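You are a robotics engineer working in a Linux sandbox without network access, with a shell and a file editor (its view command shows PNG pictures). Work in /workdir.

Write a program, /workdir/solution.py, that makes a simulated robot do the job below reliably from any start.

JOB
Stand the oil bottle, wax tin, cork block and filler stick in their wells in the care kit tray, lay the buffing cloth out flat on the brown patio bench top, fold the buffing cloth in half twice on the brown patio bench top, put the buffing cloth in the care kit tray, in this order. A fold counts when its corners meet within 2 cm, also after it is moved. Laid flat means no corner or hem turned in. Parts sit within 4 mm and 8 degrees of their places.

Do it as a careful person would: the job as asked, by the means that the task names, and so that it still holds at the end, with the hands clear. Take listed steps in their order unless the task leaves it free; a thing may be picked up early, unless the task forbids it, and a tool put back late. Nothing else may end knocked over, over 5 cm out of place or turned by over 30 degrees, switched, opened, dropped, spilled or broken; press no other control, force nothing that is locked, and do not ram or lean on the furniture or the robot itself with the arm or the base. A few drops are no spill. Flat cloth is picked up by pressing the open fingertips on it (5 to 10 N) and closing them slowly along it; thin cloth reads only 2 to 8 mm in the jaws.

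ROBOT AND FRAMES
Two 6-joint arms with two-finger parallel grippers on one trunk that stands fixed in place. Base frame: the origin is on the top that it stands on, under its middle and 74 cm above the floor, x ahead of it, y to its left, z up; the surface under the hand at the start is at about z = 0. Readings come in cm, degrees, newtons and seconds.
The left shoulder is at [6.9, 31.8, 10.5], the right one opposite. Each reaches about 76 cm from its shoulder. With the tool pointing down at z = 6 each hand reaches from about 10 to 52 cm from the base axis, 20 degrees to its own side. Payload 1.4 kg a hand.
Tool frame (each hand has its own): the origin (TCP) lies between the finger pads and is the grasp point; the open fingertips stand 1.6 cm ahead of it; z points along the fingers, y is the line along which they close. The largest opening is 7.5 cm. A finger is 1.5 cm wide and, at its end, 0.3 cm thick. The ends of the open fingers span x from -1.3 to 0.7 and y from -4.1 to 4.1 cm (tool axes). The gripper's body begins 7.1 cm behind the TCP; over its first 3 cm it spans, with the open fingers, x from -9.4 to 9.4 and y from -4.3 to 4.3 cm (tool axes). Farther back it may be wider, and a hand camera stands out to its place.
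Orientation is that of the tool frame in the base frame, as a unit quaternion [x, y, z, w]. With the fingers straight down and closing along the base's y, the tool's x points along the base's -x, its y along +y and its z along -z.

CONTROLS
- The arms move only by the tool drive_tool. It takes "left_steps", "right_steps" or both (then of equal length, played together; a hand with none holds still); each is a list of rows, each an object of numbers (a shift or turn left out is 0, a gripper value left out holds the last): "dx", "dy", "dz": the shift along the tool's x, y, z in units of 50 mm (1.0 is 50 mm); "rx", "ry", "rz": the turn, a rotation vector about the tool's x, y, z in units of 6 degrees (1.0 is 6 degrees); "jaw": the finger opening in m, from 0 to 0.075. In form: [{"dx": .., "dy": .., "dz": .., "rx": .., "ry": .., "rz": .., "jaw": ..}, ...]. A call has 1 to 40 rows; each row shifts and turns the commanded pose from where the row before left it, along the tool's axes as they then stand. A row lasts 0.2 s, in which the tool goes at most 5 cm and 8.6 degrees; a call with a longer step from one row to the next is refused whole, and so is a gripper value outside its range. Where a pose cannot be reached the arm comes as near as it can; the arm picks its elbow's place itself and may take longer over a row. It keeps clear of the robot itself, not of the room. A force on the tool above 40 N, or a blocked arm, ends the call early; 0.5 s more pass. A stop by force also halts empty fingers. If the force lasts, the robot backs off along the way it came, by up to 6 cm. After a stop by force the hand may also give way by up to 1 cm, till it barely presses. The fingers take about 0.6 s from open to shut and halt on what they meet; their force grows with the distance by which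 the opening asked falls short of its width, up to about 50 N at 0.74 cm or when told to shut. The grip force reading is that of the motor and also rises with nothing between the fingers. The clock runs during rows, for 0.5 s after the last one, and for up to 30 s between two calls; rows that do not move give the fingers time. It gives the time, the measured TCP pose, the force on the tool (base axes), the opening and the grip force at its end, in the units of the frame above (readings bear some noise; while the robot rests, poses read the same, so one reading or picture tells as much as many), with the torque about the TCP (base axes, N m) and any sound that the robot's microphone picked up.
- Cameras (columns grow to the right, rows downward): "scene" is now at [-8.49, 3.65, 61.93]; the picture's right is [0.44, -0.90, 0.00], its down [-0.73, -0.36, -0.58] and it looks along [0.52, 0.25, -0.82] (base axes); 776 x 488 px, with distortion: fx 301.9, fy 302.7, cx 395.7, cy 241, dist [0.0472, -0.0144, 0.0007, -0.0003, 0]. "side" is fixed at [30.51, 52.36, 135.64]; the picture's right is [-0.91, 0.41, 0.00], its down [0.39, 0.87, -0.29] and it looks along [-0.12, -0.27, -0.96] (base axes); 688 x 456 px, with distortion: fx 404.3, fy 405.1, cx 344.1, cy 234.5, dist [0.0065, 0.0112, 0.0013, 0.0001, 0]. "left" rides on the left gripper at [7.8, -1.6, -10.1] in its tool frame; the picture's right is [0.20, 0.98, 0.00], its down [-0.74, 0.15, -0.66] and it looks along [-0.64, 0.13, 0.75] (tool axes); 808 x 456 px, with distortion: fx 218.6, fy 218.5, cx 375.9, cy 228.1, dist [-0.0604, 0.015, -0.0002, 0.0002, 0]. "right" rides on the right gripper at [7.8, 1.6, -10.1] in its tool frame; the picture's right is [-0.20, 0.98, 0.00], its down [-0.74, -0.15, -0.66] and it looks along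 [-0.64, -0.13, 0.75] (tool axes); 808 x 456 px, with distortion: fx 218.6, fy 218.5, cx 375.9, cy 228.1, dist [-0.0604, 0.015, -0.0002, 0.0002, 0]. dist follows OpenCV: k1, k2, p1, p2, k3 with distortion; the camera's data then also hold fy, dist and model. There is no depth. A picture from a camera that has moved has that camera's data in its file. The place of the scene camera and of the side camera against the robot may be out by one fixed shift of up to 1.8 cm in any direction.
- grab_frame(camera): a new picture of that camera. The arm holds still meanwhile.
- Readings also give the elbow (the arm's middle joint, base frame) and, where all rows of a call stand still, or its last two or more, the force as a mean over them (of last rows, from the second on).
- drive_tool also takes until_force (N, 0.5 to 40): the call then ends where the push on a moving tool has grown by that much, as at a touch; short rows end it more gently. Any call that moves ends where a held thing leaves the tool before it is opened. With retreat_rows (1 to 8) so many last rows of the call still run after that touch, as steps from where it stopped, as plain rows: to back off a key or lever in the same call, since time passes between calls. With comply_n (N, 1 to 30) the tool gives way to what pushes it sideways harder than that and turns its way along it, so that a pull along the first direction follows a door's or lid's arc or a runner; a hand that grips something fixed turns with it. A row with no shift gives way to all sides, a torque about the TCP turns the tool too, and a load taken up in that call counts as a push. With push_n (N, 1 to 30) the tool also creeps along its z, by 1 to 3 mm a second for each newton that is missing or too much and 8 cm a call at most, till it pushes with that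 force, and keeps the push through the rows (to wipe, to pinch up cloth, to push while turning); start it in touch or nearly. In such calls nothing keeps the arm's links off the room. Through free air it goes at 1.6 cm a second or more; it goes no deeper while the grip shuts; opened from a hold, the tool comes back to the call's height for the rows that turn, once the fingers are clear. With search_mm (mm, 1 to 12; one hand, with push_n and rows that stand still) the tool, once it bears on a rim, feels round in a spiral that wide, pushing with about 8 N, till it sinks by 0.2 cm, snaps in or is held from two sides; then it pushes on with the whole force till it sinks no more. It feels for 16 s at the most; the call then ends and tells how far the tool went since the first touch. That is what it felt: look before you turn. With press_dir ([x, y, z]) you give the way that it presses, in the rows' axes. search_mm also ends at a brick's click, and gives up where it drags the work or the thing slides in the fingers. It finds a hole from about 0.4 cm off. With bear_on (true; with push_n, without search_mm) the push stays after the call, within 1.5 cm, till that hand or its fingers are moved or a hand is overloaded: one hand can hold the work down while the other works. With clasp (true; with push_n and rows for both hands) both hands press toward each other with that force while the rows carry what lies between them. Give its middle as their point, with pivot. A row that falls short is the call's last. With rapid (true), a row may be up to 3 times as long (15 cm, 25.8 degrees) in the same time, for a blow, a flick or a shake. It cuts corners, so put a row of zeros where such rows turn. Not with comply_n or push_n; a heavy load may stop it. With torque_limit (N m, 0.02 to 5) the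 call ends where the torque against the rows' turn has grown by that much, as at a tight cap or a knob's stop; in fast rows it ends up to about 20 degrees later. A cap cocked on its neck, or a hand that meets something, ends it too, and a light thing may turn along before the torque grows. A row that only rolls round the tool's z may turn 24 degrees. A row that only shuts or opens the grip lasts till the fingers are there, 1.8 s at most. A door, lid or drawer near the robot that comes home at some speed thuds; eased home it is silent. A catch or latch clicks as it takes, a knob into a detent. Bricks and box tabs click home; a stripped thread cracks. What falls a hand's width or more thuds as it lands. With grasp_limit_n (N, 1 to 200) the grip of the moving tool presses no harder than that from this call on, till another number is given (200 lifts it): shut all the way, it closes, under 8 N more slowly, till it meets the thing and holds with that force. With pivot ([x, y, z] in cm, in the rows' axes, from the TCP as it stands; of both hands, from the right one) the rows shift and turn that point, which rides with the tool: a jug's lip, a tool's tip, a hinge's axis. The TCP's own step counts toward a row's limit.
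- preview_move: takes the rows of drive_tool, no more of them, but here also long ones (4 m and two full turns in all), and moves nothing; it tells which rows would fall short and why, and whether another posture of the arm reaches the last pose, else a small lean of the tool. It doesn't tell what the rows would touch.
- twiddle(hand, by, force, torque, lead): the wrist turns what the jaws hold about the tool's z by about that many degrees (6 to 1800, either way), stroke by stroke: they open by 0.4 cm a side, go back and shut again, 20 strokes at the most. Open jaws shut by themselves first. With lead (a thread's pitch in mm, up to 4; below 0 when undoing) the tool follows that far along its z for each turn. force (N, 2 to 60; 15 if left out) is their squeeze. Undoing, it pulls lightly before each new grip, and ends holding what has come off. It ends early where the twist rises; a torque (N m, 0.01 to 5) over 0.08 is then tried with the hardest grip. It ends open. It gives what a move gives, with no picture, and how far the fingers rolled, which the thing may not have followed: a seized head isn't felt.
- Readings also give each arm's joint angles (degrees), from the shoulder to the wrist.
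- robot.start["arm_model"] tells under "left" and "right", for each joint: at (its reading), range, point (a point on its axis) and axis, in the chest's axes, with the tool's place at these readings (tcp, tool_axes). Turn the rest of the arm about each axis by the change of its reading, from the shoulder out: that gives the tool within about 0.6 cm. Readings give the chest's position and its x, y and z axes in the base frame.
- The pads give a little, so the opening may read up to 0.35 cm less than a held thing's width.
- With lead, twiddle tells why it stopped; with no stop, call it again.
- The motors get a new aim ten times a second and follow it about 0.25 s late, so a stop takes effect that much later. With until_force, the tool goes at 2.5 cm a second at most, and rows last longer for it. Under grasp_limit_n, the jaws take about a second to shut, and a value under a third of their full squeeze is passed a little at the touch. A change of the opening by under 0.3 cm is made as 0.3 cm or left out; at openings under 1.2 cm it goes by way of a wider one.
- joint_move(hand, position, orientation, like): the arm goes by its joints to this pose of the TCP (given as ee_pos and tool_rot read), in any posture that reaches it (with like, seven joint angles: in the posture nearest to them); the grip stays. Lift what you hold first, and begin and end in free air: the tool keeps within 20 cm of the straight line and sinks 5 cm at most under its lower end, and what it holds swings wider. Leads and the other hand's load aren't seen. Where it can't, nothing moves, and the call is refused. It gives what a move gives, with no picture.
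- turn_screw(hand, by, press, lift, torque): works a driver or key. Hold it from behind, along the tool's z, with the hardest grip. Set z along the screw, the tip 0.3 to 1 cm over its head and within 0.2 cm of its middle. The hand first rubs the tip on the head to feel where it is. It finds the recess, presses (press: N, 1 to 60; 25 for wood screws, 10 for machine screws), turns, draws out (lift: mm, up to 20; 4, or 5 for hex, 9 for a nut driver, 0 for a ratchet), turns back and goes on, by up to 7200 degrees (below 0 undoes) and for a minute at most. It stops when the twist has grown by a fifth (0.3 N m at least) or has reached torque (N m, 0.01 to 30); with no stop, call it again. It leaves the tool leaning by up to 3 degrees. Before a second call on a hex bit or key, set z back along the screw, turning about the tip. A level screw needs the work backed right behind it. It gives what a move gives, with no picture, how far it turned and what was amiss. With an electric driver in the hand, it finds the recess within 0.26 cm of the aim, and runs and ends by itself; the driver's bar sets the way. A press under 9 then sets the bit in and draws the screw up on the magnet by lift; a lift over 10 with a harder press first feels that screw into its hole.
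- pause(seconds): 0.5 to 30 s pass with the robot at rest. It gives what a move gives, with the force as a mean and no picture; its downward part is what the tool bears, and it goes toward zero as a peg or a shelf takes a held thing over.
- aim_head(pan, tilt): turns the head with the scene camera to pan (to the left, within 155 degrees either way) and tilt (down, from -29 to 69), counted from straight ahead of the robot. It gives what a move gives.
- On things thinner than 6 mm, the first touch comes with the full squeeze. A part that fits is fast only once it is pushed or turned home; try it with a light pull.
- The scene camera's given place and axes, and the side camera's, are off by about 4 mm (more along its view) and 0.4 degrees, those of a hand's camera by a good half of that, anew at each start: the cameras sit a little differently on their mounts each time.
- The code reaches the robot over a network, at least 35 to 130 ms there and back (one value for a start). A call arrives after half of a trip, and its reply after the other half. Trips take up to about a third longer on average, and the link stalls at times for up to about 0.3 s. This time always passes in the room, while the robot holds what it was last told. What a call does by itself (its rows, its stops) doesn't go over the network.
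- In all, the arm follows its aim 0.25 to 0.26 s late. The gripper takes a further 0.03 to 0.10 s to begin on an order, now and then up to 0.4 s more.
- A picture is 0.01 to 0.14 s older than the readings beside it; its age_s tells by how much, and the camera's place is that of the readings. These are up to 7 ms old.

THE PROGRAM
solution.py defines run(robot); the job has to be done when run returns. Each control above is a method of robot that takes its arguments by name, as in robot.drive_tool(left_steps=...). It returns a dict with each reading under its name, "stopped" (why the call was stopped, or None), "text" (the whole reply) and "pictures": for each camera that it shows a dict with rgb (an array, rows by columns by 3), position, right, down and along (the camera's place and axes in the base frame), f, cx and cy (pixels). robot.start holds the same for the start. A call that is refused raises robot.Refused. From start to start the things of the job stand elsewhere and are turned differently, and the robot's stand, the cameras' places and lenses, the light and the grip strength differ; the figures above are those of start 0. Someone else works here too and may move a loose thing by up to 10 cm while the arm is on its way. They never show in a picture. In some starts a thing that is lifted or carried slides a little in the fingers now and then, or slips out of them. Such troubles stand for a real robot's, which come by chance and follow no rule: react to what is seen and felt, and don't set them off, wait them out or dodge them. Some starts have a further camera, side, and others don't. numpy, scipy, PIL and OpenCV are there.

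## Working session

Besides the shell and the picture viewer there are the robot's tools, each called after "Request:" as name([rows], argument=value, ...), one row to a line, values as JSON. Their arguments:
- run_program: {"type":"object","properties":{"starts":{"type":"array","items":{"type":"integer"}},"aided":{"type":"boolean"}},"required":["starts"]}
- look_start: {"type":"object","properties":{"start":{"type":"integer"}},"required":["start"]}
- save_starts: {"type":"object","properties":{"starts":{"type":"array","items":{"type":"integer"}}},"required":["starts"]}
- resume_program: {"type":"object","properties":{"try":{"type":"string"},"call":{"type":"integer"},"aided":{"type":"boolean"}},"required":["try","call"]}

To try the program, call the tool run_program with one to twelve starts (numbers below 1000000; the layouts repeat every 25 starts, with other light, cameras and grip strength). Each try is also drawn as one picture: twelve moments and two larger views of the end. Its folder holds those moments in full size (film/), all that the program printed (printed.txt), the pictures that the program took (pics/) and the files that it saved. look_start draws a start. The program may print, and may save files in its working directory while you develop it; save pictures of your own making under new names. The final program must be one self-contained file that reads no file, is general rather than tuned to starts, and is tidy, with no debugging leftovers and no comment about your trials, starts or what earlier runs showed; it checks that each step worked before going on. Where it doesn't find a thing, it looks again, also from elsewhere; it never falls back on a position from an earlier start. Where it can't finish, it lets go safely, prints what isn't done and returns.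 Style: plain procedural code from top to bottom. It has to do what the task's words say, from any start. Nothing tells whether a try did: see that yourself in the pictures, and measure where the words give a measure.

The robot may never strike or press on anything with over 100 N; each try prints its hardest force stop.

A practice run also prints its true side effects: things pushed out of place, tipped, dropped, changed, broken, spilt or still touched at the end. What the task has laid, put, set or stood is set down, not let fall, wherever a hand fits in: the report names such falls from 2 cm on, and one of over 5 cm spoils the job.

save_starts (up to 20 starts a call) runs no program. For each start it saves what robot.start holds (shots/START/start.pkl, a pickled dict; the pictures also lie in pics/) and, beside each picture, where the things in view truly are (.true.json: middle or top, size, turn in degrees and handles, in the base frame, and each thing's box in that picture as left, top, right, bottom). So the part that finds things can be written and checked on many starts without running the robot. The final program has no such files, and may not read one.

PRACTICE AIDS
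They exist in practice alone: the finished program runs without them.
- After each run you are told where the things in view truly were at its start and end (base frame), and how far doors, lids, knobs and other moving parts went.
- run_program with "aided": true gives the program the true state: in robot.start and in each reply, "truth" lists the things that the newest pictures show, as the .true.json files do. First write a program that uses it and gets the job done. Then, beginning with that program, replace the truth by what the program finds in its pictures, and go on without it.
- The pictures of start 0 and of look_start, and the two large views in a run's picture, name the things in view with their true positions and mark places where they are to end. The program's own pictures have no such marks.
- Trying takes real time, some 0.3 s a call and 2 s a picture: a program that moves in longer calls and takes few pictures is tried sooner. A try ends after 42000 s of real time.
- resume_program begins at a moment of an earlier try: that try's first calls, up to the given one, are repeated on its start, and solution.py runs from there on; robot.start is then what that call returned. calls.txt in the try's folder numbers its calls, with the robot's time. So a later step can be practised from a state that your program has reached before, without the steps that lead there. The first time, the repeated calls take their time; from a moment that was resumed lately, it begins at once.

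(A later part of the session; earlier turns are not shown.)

```bash
cd /workdir/dev/src; cat 00_head.py 70_cloth.py 72_pinch.py
```

```text
"""Stock the care kit tray: stand four parts in their wells, then flatten, fold and stow the cloth.

Lengths are in cm and angles in degrees, in the robot's base frame unless said otherwise.
"""
import itertools
import math
import re
from types import SimpleNamespace

import cv2
import numpy as np
from scipy.optimize import least_squares
from scipy.spatial.transform import Rotation

HANDS = ("left", "right")
UP = np.array([0.0, 0.0, 1.0])
DOWN = np.diag([-1.0, 1.0, -1.0])

# The arms: pan, shoulder, elbow, wrist pitch, wrist side and roll.
ARM_BASE = {"left": np.array([6.0, 30.0, 10.5]), "right": np.array([6.0, -30.0, 10.5])}
SHOULDER_OUT, UPPER_ARM, WRIST_LINK = 2.0, 26.4, 7.4
FOREARM = np.array([24.5, 0.0, 6.0])
TOOL_OFFSET = np.array([4.4, 0.0, 16.63])
FINGERTIP = np.array([0.1, 0.0, 1.6])
JOINT_LOW = np.array([-148.0, -88.0, -68.0, -178.0, -88.0, -118.0])
JOINT_HIGH = np.array([148.0, 118.0, 57.0, -2.0, 88.0, 118.0])
STRETCHED = -46.0
FRICTION_LAG = np.array([0.37, 1.12, 0.86, 0.78, 0.7, 0.74])
STIFFNESS = np.array([80.0, 80.0, 80.0, 10.0, 10.0, 10.0])
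# How far out an arm may be: its joints' zeros, its base's place, and its camera's place and aim.
ERROR_SPREAD = np.array([1.5, 1.5, 2.0, 2.5, 2.5, 4.0] + [2.0] * 3 + [0.15] * 3 + [0.3] * 3)
# Tool poses from which a hand's camera sees the tray: offset from the tray, pitch, side tilt and roll.
CALIBRATION_VIEWS = {
    "left": (((0, 4, 20), 22, 0, 0), ((12, -4, 19), 27, 0, 0), ((8, 8, 19), 22, 0, -40),
             ((-2, -12, 20), 25, 0, 50), ((-6, 0, 18), 15, 20, 0)),
    "right": (((0, -14, 22), 35, 0, 0), ((-10, -14, 20), 22, 0, 0), ((-12, -8, 22), 30, 0, -40),
              ((6, -20, 20), 27, 0, 50), ((6, -24, 24), 35, 30, 40)),
}

# The tray, in its own frame: the origin is under its middle, x points to the rack with the wells.
TRAY_HALF, TRAY_HEIGHT, TRAY_FLOOR, RACK_TOP = (16.5, 12.8), 3.6, 0.6, 2.3
BAY_CENTRE, BAY_HALF = np.array([-3.93, 0.0]), (11.94, 12.17)
RACK_CENTRE, RACK_HALF = np.array([12.2, 0.0]), (3.67, 12.17)
TRAY_WALLS = (((-16.19, 0), (0.31, 12.8)), ((8.27, 0), (0.26, 12.8)), ((16.19, 0), (0.31, 12.8)),
              ((0, -12.49), (16.5, 0.31)), ((0, 12.49), (16.5, 0.31)))

# Colours against the bench's, as logarithms (brightness when lit from above, red over green, green over blue),
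# and how loosely they hold: steel mirrors what is round it.
AMBER, BROWN, BLACK = (-0.1, 0.2, 0.3, 1), (-0.1, 0.02, 0.13, 1), (-0.35, -0.25, -0.25, 1)
STEEL, YELLOW, CORK = (0.15, -0.22, -0.12, 2.2), (0.31, -0.07, 0.7, 1), (0.25, -0.03, 0.11, 1)
GREY, GREEN, ORANGE = (0.5, -0.19, -0.17, 1), (0.1, -0.3, -0.16, 1), (0.24, 0.02, 0.16, 1)
SHADE = np.array([-0.75, 0.07, 0.06])
# The parts in the order of the job. A size is a radius or two half sides; grip is how far above the foot
# the fingers end; sure is the score from which a sighting counts.
# A profile runs from the foot to the top's middle: share of the size, height, colour from there on.
PARTS = (
    SimpleNamespace(name="oil bottle", size=(1.95,), height=10.4, grip=4.0, sure=0.95, well=(2.08,), seat=np.array([12.28, -8.85]),
                    profile=((1, 0, BROWN), (1, 7.25, AMBER), (0.59, 8.55, BLACK), (0.59, 10.4, BLACK), (0, 10.4, None))),
    SimpleNamespace(name="wax tin", size=(2.7,), height=3.8, grip=2.05, sure=1.0, well=(2.83,), seat=np.array([12.28, -2.23]),
                    profile=((1, 0, STEEL), (1, 3.8, None), (0.91, 3.8, YELLOW), (0, 3.8, None))),
    SimpleNamespace(name="cork block", size=(2.8, 1.8), height=3.8, grip=2.05, sure=1.25, well=(2.95, 1.95), seat=np.array([12.28, 5.02]),
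                    profile=((1, 0, CORK), (1, 3.8, CORK), (0, 3.8, None))),
    SimpleNamespace(name="filler stick", size=(0.9,), height=6.8, grip=4.3, sure=1.05, well=(1.03,), seat=np.array([12.28, 9.84]),
                    profile=((1, 0, GREY), (1, 2.0, GREEN), (1, 4.35, ORANGE), (1, 6.8, ORANGE), (0, 6.8, None))),
)
GRIP_FORCE, GRIP_SLACK, RELEASE_SLACK = 40.0, 2.4, 1.0
CLOTH_SIDE, FOLDED_SIDE, PINCH_OPENING, RIDGE_OPENING, WIDE_OPENING = 35.0, 17.5, 4.0, 4.4, 7.4
# How much is missing at a corner that is bent up, or tucked under; the shear that the second fold takes out again.
BENT_GAP, TUCKED_GAP, WANTED_SHEAR = 1.3, 2.9, 0.25
LOOP_DEPTH = 2.2
# How hanging cloth is brought down, in shares of the way and of the height: onto the bench, or over its edge.
SWOOP = (0, 0.11, 0.4, 0.69, 0.89, 0.99, 1), (1, 0.91, 0.74, 0.54, 0.3, 0.1, 0)
DRAG = (0, 0, 0.14, 0.55, 0.84, 1), (1, 0.33, 0.32, 0.26, 0.08, 0)
# --------------------------------------------------------------------------- seeing the cloth


def yellowness(view):
    """Near 1 on the cloth, near 0 on wood and on white."""
    r, g, b = cv2.split(smooth(view, 0.7))
    return np.clip((g - b - 0.39 * (r - b)) / (g + b + 12) / 0.16, 0, 1) * (r > 0.9 * g)


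def cloth_hue(view):
    """Like yellowness, but for close views, in which the cloth turns pale where it is seen at a slant."""
    r, g, b = cv2.split(smooth(view, 0.7))
    hue, sure = (g - b) / (np.abs(r - b) + 6), yellowness(view) > 0.9
    return np.clip(1 + (hue - (np.median(hue[sure]) if sure.any() else 0.7)) / 0.24, 0, 1) * (g - b > 0.14 * (g + b))


def cloth_shape(job, view, z=0.2, least=0.5, cell=0.2):
    """The largest yellow patch, the tin aside, mapped on the level z, or None. Its outline runs anticlockwise."""
    tin = PARTS[1]
    hide_part(view, tin, seat_pose(job, tin))
    ground = grid_points((-25, 75), (-75, 100), cell, z)
    yellow = sample(yellowness(view) * ~view.hidden, project(view, ground))
    mask = cv2.morphologyEx((yellow > least).astype(np.uint8), cv2.MORPH_OPEN, np.ones((3, 3)))
    _, patches = cv2.connectedComponents(cv2.morphologyEx(mask, cv2.MORPH_CLOSE, np.ones((5, 5))))
    areas = np.bincount(patches.ravel(), ((yellow > 0.85) * (patches > 0)).ravel()) * cell ** 2
    if areas.max() < 30:
        return None
    contour = cv2.findContours((patches == areas.argmax()).astype(np.uint8), cv2.RETR_EXTERNAL, cv2.CHAIN_APPROX_NONE)[0][0]
    mask = cv2.drawContours(np.zeros_like(mask), [contour], 0, 1, -1)
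    points = ground[mask > 0][:, :2]
    return SimpleNamespace(outline=ground[contour[:, 0, 1], contour[:, 0, 0], :2], points=points, middle=points.mean(0),
                           cover=len(points) * (cell / CLOTH_SIDE) ** 2, cell=cell, origin=ground[0, 0, :2], level=z,
                           depth=cv2.distanceTransform(mask, cv2.DIST_L2, 5) * cell)


def depth_in(shape, points):
    """How far points lie inside the shape's outline."""
    return sample(shape.depth, ((points - shape.origin) / shape.cell)[..., ::-1])


def see_cloth(job):
    """Get the arms out of the way and look for the cloth: on the bench first, then to the sides."""
    park(job)
    shape = cloth_shape(job, look_towards(job, (36, -18)))
    if shape and shape.middle[1] < 25:
        return shape
    travel(job, {"left": rest_pose(job, "left", 0)})
    for place in ((10, 60), (30, 40), (30, -45)):
        shape = cloth_shape(job, look_towards(job, place))
        if shape:
            return shape
    raise Trouble("the cloth isn't in sight")


def bench_edge(job):
    """The x at which the reddish bench top ends ahead of the robot."""
    park(job)
    view, ground = look_towards(job, (36, -18)), grid_points((45, 75), (-36, -6), 0.25)
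    r, g, _ = cv2.split(smooth(view, 1.0))
    redness = np.median(sample(np.log((r + 3) / (g + 3)), project(view, ground)), axis=1)
    return ground[4 + np.argmax(redness[:-8] - redness[8:]), 0, 0]


def hem_pixels(view, yellow, points, normals, reach):
    """Which of these points of an outline have the cloth's edge within reach along their normals, and the edge's pixels."""
    pixels = project(view, points[:, None] + np.linspace(-reach, reach, 41)[:, None] * normals[:, None])
    inside = sample(yellow, pixels) > 0.5
    found = visible(view, pixels).all(1) & inside[:, :2].all(1) & ~inside[:, -2:].any(1)
    return found, project(view, points + ((inside.mean(1) - 0.5) * 2 * reach)[:, None] * normals)[found]


def aim_by_cloth(job, hand, shape):
    """Correct where the fingertips are reckoned to be, by the cloth's outline in the hand's picture."""
    job.errors[hand][6:9] -= job.aim[hand]
    job.aim[hand] = np.zeros(3)
    view, tip = look(job, hand), tip_of(tool(job, hand))
    reckoned, yellow, change = view.pose, cloth_hue(view), np.zeros(6)
    along = np.roll(shape.outline, -4, 0) - np.roll(shape.outline, 4, 0)
    normals = np.c_[along[:, 1], -along[:, 0], np.zeros(len(along))] / (np.linalg.norm(along, axis=1)[:, None] + 1e-9)
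    points = np.c_[shape.outline, np.full(len(along), shape.level)]
    near = np.flatnonzero(np.linalg.norm(points - tip, axis=1) < 27)[::4]
    for reach in (4.0, 2.4, 1.4, 1.0):
        found, pixels = hem_pixels(view, yellow, points[near], normals[near], reach)
        if found.sum() < 8:
            return
        seen, facing = points[near[found]], normals[near[found]]

        def misfit(change):
            view.pose = nudge(reckoned, change)
            off = ((on_plane(view, pixels, shape.level) - seen) * facing).sum(1)
            return np.r_[off / (0.15 + np.linalg.norm(seen - tip, axis=1) / 70), change / (0.6, 0.6, 0.5, 0.3, 0.3, 0.5)]

        change = least_squares(misfit, change, loss="soft_l1", max_nfev=15).x
        view.pose = nudge(reckoned, change)
    job.aim[hand] = at_height(compose(view.pose, compose(invert(reckoned), (tip, np.eye(3))))[0] - tip, 0)
    job.errors[hand][6:9] += job.aim[hand]
    job.trace("aim", hand, job.aim[hand], change[2:], found.sum(), round(np.median(np.abs(misfit(change))), 1))


def cloth_reach(job, hand, line):
    """How far the cloth reaches to the left and to the right of a line through the fingertips, by the hand's camera."""
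    view, frame = look(job, hand), (at_height(tip_of(tool(job, hand)), 0.2), rot_z(line))
    band, yellow = grid_points((0, 4), (8, 23), 0.1) * (1 if hand == "left" else -1, 1, 1), cloth_hue(view)
    inside = [sample(yellow, project(view, place_points(frame, band * (1, side, 1)))) > 0.5 for side in (1, -1)]
    return [8 + 0.1 * np.median(np.cumprod(rows | np.roll(rows, -6, 1) & (np.arange(rows.shape[1]) < 140), 1).sum(1)) for rows in inside]


def sharp_corners(outline, most=125):
    """Indices of the points where an outline turns a corner of at most so many degrees."""
    ahead, behind = np.roll(outline, -18, 0) - outline, np.roll(outline, 18, 0) - outline
    angles = np.degrees(np.arctan2(ahead[:, 0] * behind[:, 1] - ahead[:, 1] * behind[:, 0], (ahead * behind).sum(1))) % 360
    angles += np.arange(len(angles)) * 1e-6
    least = np.min([np.roll(angles, shift) for shift in range(-15, 16)], axis=0)
    return np.flatnonzero((angles == least) & (angles < most))


def stretches(outline, corners, first, way):
    """Stretches of an outline from one of its corners, one way round: where each ends, how far it bows, and if at a corner."""
    order = (first + way * np.arange(len(outline) // 2)) % len(outline)
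    points = outline[order] - outline[first]
    lengths = np.linalg.norm(points, axis=1) + 1e-9
    inward = way * np.tril(points[:, None, 0] * points[:, 1] - points[:, None, 1] * points[:, 0]) / lengths[:, None]
    bows = np.maximum(-inward, inward / 2).max(1)
    ends = {*np.flatnonzero(np.isin(order, corners)), *(np.argmax(lengths > length) for length in (21, 24.5, 28, 31.5))}
    return [(outline[order[end]], bows[end], order[end] in corners) for end in ends if 19 < lengths[end] < CLOTH_SIDE + 3]


def four_sides(shape):
    """The quadrilateral that fits a shape: its corners, anticlockwise from the far left, the sides that follow them,
    how much cloth is missing at each corner, and how far the far side is shifted to the left against the near one."""
    centre, size, angle = cv2.minAreaRect(shape.outline.astype(np.float32))
    corners = cv2.boxPoints((centre, size, angle)).astype(float)
    turn = wrap(angle, 90)
    corners = corners[np.argsort([(heading(corner - centre) - turn) % 360 for corner in corners])]
    for band in (4.0, 2.0, 1.2):
        lines = []
        for a, b in zip(corners, np.roll(corners, -1, 0)):
            along, out = (shape.outline - a) @ unit(b - a) / norm(b - a), (shape.outline - a) @ direction(heading(b - a) - 90)
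            points = shape.outline[(np.abs(along - 0.5) < 0.42) & (np.abs(out) < band)]
            dx, dy, x, y = cv2.fitLine(np.r_[points, [a, b]].astype(np.float32), cv2.DIST_L1, 0, 0.01, 0.01).ravel()
            lines.append((-dy, dx, dy * x - dx * y))
        crossings = np.cross(np.roll(lines, 1, 0), lines)
        corners = crossings[:, :2] / crossings[:, 2:]
    tips = np.array([shape.outline[np.argsort(shape.outline @ unit(shape.middle - corner))[:3]].mean(0) for corner in corners])
    return SimpleNamespace(corners=corners, sides=np.linalg.norm(np.roll(corners, -1, 0) - corners, axis=1),
                           gaps=np.linalg.norm(shape.points - corners[:, None], axis=-1).min(1),
                           shear=(norm(tips[0] - tips[2]) - norm(tips[1] - tips[3])) / math.sqrt(2))
# --------------------------------------------------------------------------- pinching the cloth


def pinch_pose(job, hand, point, yaw, room=1.2):
    """The most upright clear pose, short of a straight arm, with level fingertips on a point and the tool turned to a heading."""
    level, options = float(ground_level(job, at_height(point, 0))), []
    for pitch in range(-36, 41, 4):
        poses = [tip_pose(at_height(point, level + z), attitude(yaw, pitch)) for z in (0, 4)]
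        joints = [joints_for(job, hand, pose, 6) for pose in poses]
        if all(q is not None for q in joints):
            options.append((abs(pitch - 1) + max(0, STRETCHED - joints[0][2]), poses))
    return next((poses[0] for _, poses in sorted(options, key=lambda option: option[0]) if clearance(job, hand, poses, 5).min() > room), None)


def pinch_near(job, hand, shape, target, yaw, margin, skews):
    """The cost and pose of the best pinch near a point of the outline, with both fingertips well on the cloth.

    skews gives the cost of each turn of the tool away from the heading yaw.
    """
    points = shape.points[np.linalg.norm(shape.points - target, axis=1) < 8]
    options = []
    for skew, cost in skews.items():
        across = direction(yaw + skew + 90) * PINCH_OPENING / 2
        fits = np.min([depth_in(shape, points + side * across) for side in (-1, 0, 1)], axis=0) > margin
        if fits.any():
            point = points[np.argmin(np.linalg.norm(points - target, axis=1) + 100 * ~fits)]
            pose = pinch_pose(job, hand, point, yaw + skew)
            if pose:
                failures = sum(norm(point - spot) < 2.5 for spot in job.failed_spots)
                options.append((cost + norm(point - target) + 5 * (1 + pose[1][2, 2]) + 4 * failures, pose))
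    return min(options, key=lambda option: option[0], default=(math.inf, None))


def yaw_of(pose):
    return wrap(heading(pose[1][:, 1]) - 90)


def bear_down(job, spots, forces, heights=(), shares=(0.6, 1)):
    """Bring the fingertips down at these poses through these heights and press with growing shares of these forces."""
    follow(job, {hand: [must_reach(job, hand, above(pose, z)) for z in (*heights, *[0.1] * len(shares))] for hand, pose in spots.items()},
           forces={hand: np.r_[np.zeros(len(heights)), shares] * forces[hand] for hand in spots})


def press(job, spots, forces):
    """Settle just over these poses, then put the fingertips down and press with these forces."""
    come_to(job, {hand: above(pose, 1.6) for hand, pose in spots.items()})
    bear_down(job, spots, forces, (1.2, 0.7, 0.3, 0.1), (0.2, 0.5, 0.8, 1))


def shut_along(job, spots, force, opening, pressed=True):
    """Close the pressed fingertips slowly to an opening; should a call be stopped, press again and go on."""
    for _ in range(8):
        try:
            if not pressed:
                bear_down(job, spots, dict.fromkeys(spots, force))
            steps = 1 + int(max(width(job, hand) - opening for hand in spots) / 0.45)
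            return set_jaws(job, {hand: np.linspace(width(job, hand), opening, steps + 1)[1:] if opening else [0] * 3
                                  for hand in spots}, grasp_limit_n=200)
        except Trouble:
            pressed = False


def pinch(job, spots, force=7.0, gathered=1.3):
    """Press the open fingertips on the cloth at these poses and close them along it, easing off for the last squeeze."""
    press(job, spots, dict.fromkeys(spots, force))
    shut_along(job, spots, force, gathered)
    shut_along(job, spots, 4.0, 0, False)


def holds_cloth(job, hand):
    return 0.185 < width(job, hand) < 3


def let_go(job, hands, opening=PINCH_OPENING, rise=6.0):
    """Open the fingers and lift them off the cloth."""
    set_jaws(job, {hand: [opening] for hand in hands})
    carry(job, {hand: [tip_of(tool(job, hand)) + rise * UP] for hand in hands}, step=2)


def stroke(job, spots, shifts, jaws=None, force=3.0, rise=6.0):
    """Press the fingertips lightly on the cloth at these poses and slide them along the bench."""
    paths = {}
    for hand, pose in spots.items():
        poses = [pose] + [nearest_pose(job, hand, tip_of(pose) + at_height(share * shifts[hand], 0.1), pose[1], job.q[hand])
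                          for share in np.linspace(0.2, 1, 5)]
        last = np.argmin(np.r_[clearance(job, hand, poses[1:], PINCH_OPENING + 0.5), 0] > 0.9)
        paths[hand] = [must_reach(job, hand, poses[min(k, last)]) for k in range(1, 6)]
    follow(job, paths, jaws, dict.fromkeys(paths, [force] * 5))
    carry(job, {hand: [tip_of(tool(job, hand)) + rise * UP] for hand in spots}, step=2)


def hover(job, shape, spots, opening):
    """Take the hands over poses on the cloth, and let their cameras correct their aim by its shape, if that is given."""
    travel(job, {hand: above(pose, 4) for hand, pose in spots.items()}, dict.fromkeys(spots, opening))
    if shape:
        note(job, job.robot.pause(seconds=0.5))
        for hand in spots:
            aim_by_cloth(job, hand, shape)


def take(job, shape, spots, aim=True):
    """Pinch the cloth at these poses; a hand that comes up empty tries again a little further in."""
    job.failed_spots += [tip_of(pose)[:2] for pose in spots.values()]
    hover(job, shape if aim else None, spots, PINCH_OPENING)
    for attempt in range(1, 4):
        pinch(job, spots)
        spots = {hand: (pose[0] + at_height(0.6 * unit(shape.middle - tip_of(pose)[:2]), 0), pose[1])
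                 for hand, pose in spots.items() if not holds_cloth(job, hand)}
        if not spots:
            return
        let_go(job, spots, PINCH_OPENING + 0.4 * attempt, 3.5)
    raise Trouble("the fingers don't get hold of the cloth")


def landing_pose(job, hand, point, yaw):
    """A clear pose with level fingertips on a point, turned from this heading by as little as the arm needs."""
    for turn in sorted(range(-112, 113, 8), key=abs):
        pose = pinch_pose(job, hand, point, yaw + turn, 1.5)
        if pose:
            return pose
    raise Trouble(f"the {hand} hand can't get down at {np.round(point, 1)}")


def lay_start(landing, way, height, swing=0.0):
    """Where the fingertips wait before they lay the cloth along a way that ends at the landing pose."""
    return tip_of(landing) + at_height(swing * unit(way) - way, height + swing / 4)


def draw_down(job, landings, way, height, swing=0.0, profile=SWOOP):
    """Draw the hanging cloth down along the bench; a swing back first makes its lower edge land further behind."""
    shares, levels = np.array(profile)
    curve = np.c_[np.outer(shares - 1, way), np.maximum(levels * height, 1.5)]
    lengths = np.r_[0, np.cumsum(np.linalg.norm(np.diff(curve, axis=0), axis=1))]
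    marks = np.r_[np.arange(0 if swing else 2, lengths[-1] - 4, 3.9), lengths[-1] - np.array([3.5, 1.6, 0.5, 0])]
    offsets = [at_height(share * swing * unit(way) - way, height + swing / 4) for share in (0.62, 0.24) if swing]
    offsets += list(np.array([np.interp(marks, lengths, values) for values in curve.T]).T)
    paths = {}
    for hand, landing in landings.items():
        start, paths[hand] = tool(job, hand), [job.q[hand]]
        for offset, share in zip(offsets, np.clip((np.arange(len(offsets)) - 1) / (len(offsets) - 4), 0, 1)):
            pose = nearest_pose(job, hand, tip_of(landing) + offset, blend(start, landing, share)[1], paths[hand][-1])
            paths[hand].append(must_reach(job, hand, pose))
    follow(job, {hand: path[1:] for hand, path in paths.items()})


def put_cloth_down(job):
    """After a mishap, lower what the hands may still hold, beside the tray or where they are, and get them clear."""
    for _ in range(4):
        tips = {hand: tip_of(tool(job, hand)) for hand in HANDS}
        high = {hand: tip for hand, tip in tips.items() if width(job, hand) < 3 and tip[2] > 6}
        try:
            if high:
                middle = np.mean(list(high.values()), axis=0)
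                shift = at_height((36, -20) if len(high) == 2 or "right" in high else (30, left_lane(job) - 8), middle[2]) - middle
                shift *= middle[1] < 40
                carry(job, {hand: [tip + shift, at_height(tip + shift, 4)] for hand, tip in high.items()},
                      {hand: attitude(bearing(hand, tip + shift), 20) for hand, tip in high.items()})
            low = [hand for hand in HANDS if width(job, hand) < 3 or tip_of(tool(job, hand))[2] < 3]
            return let_go(job, low) if low else None
        except Trouble:
            pass
    set_jaws(job, {hand: [PINCH_OPENING] for hand in HANDS})
```

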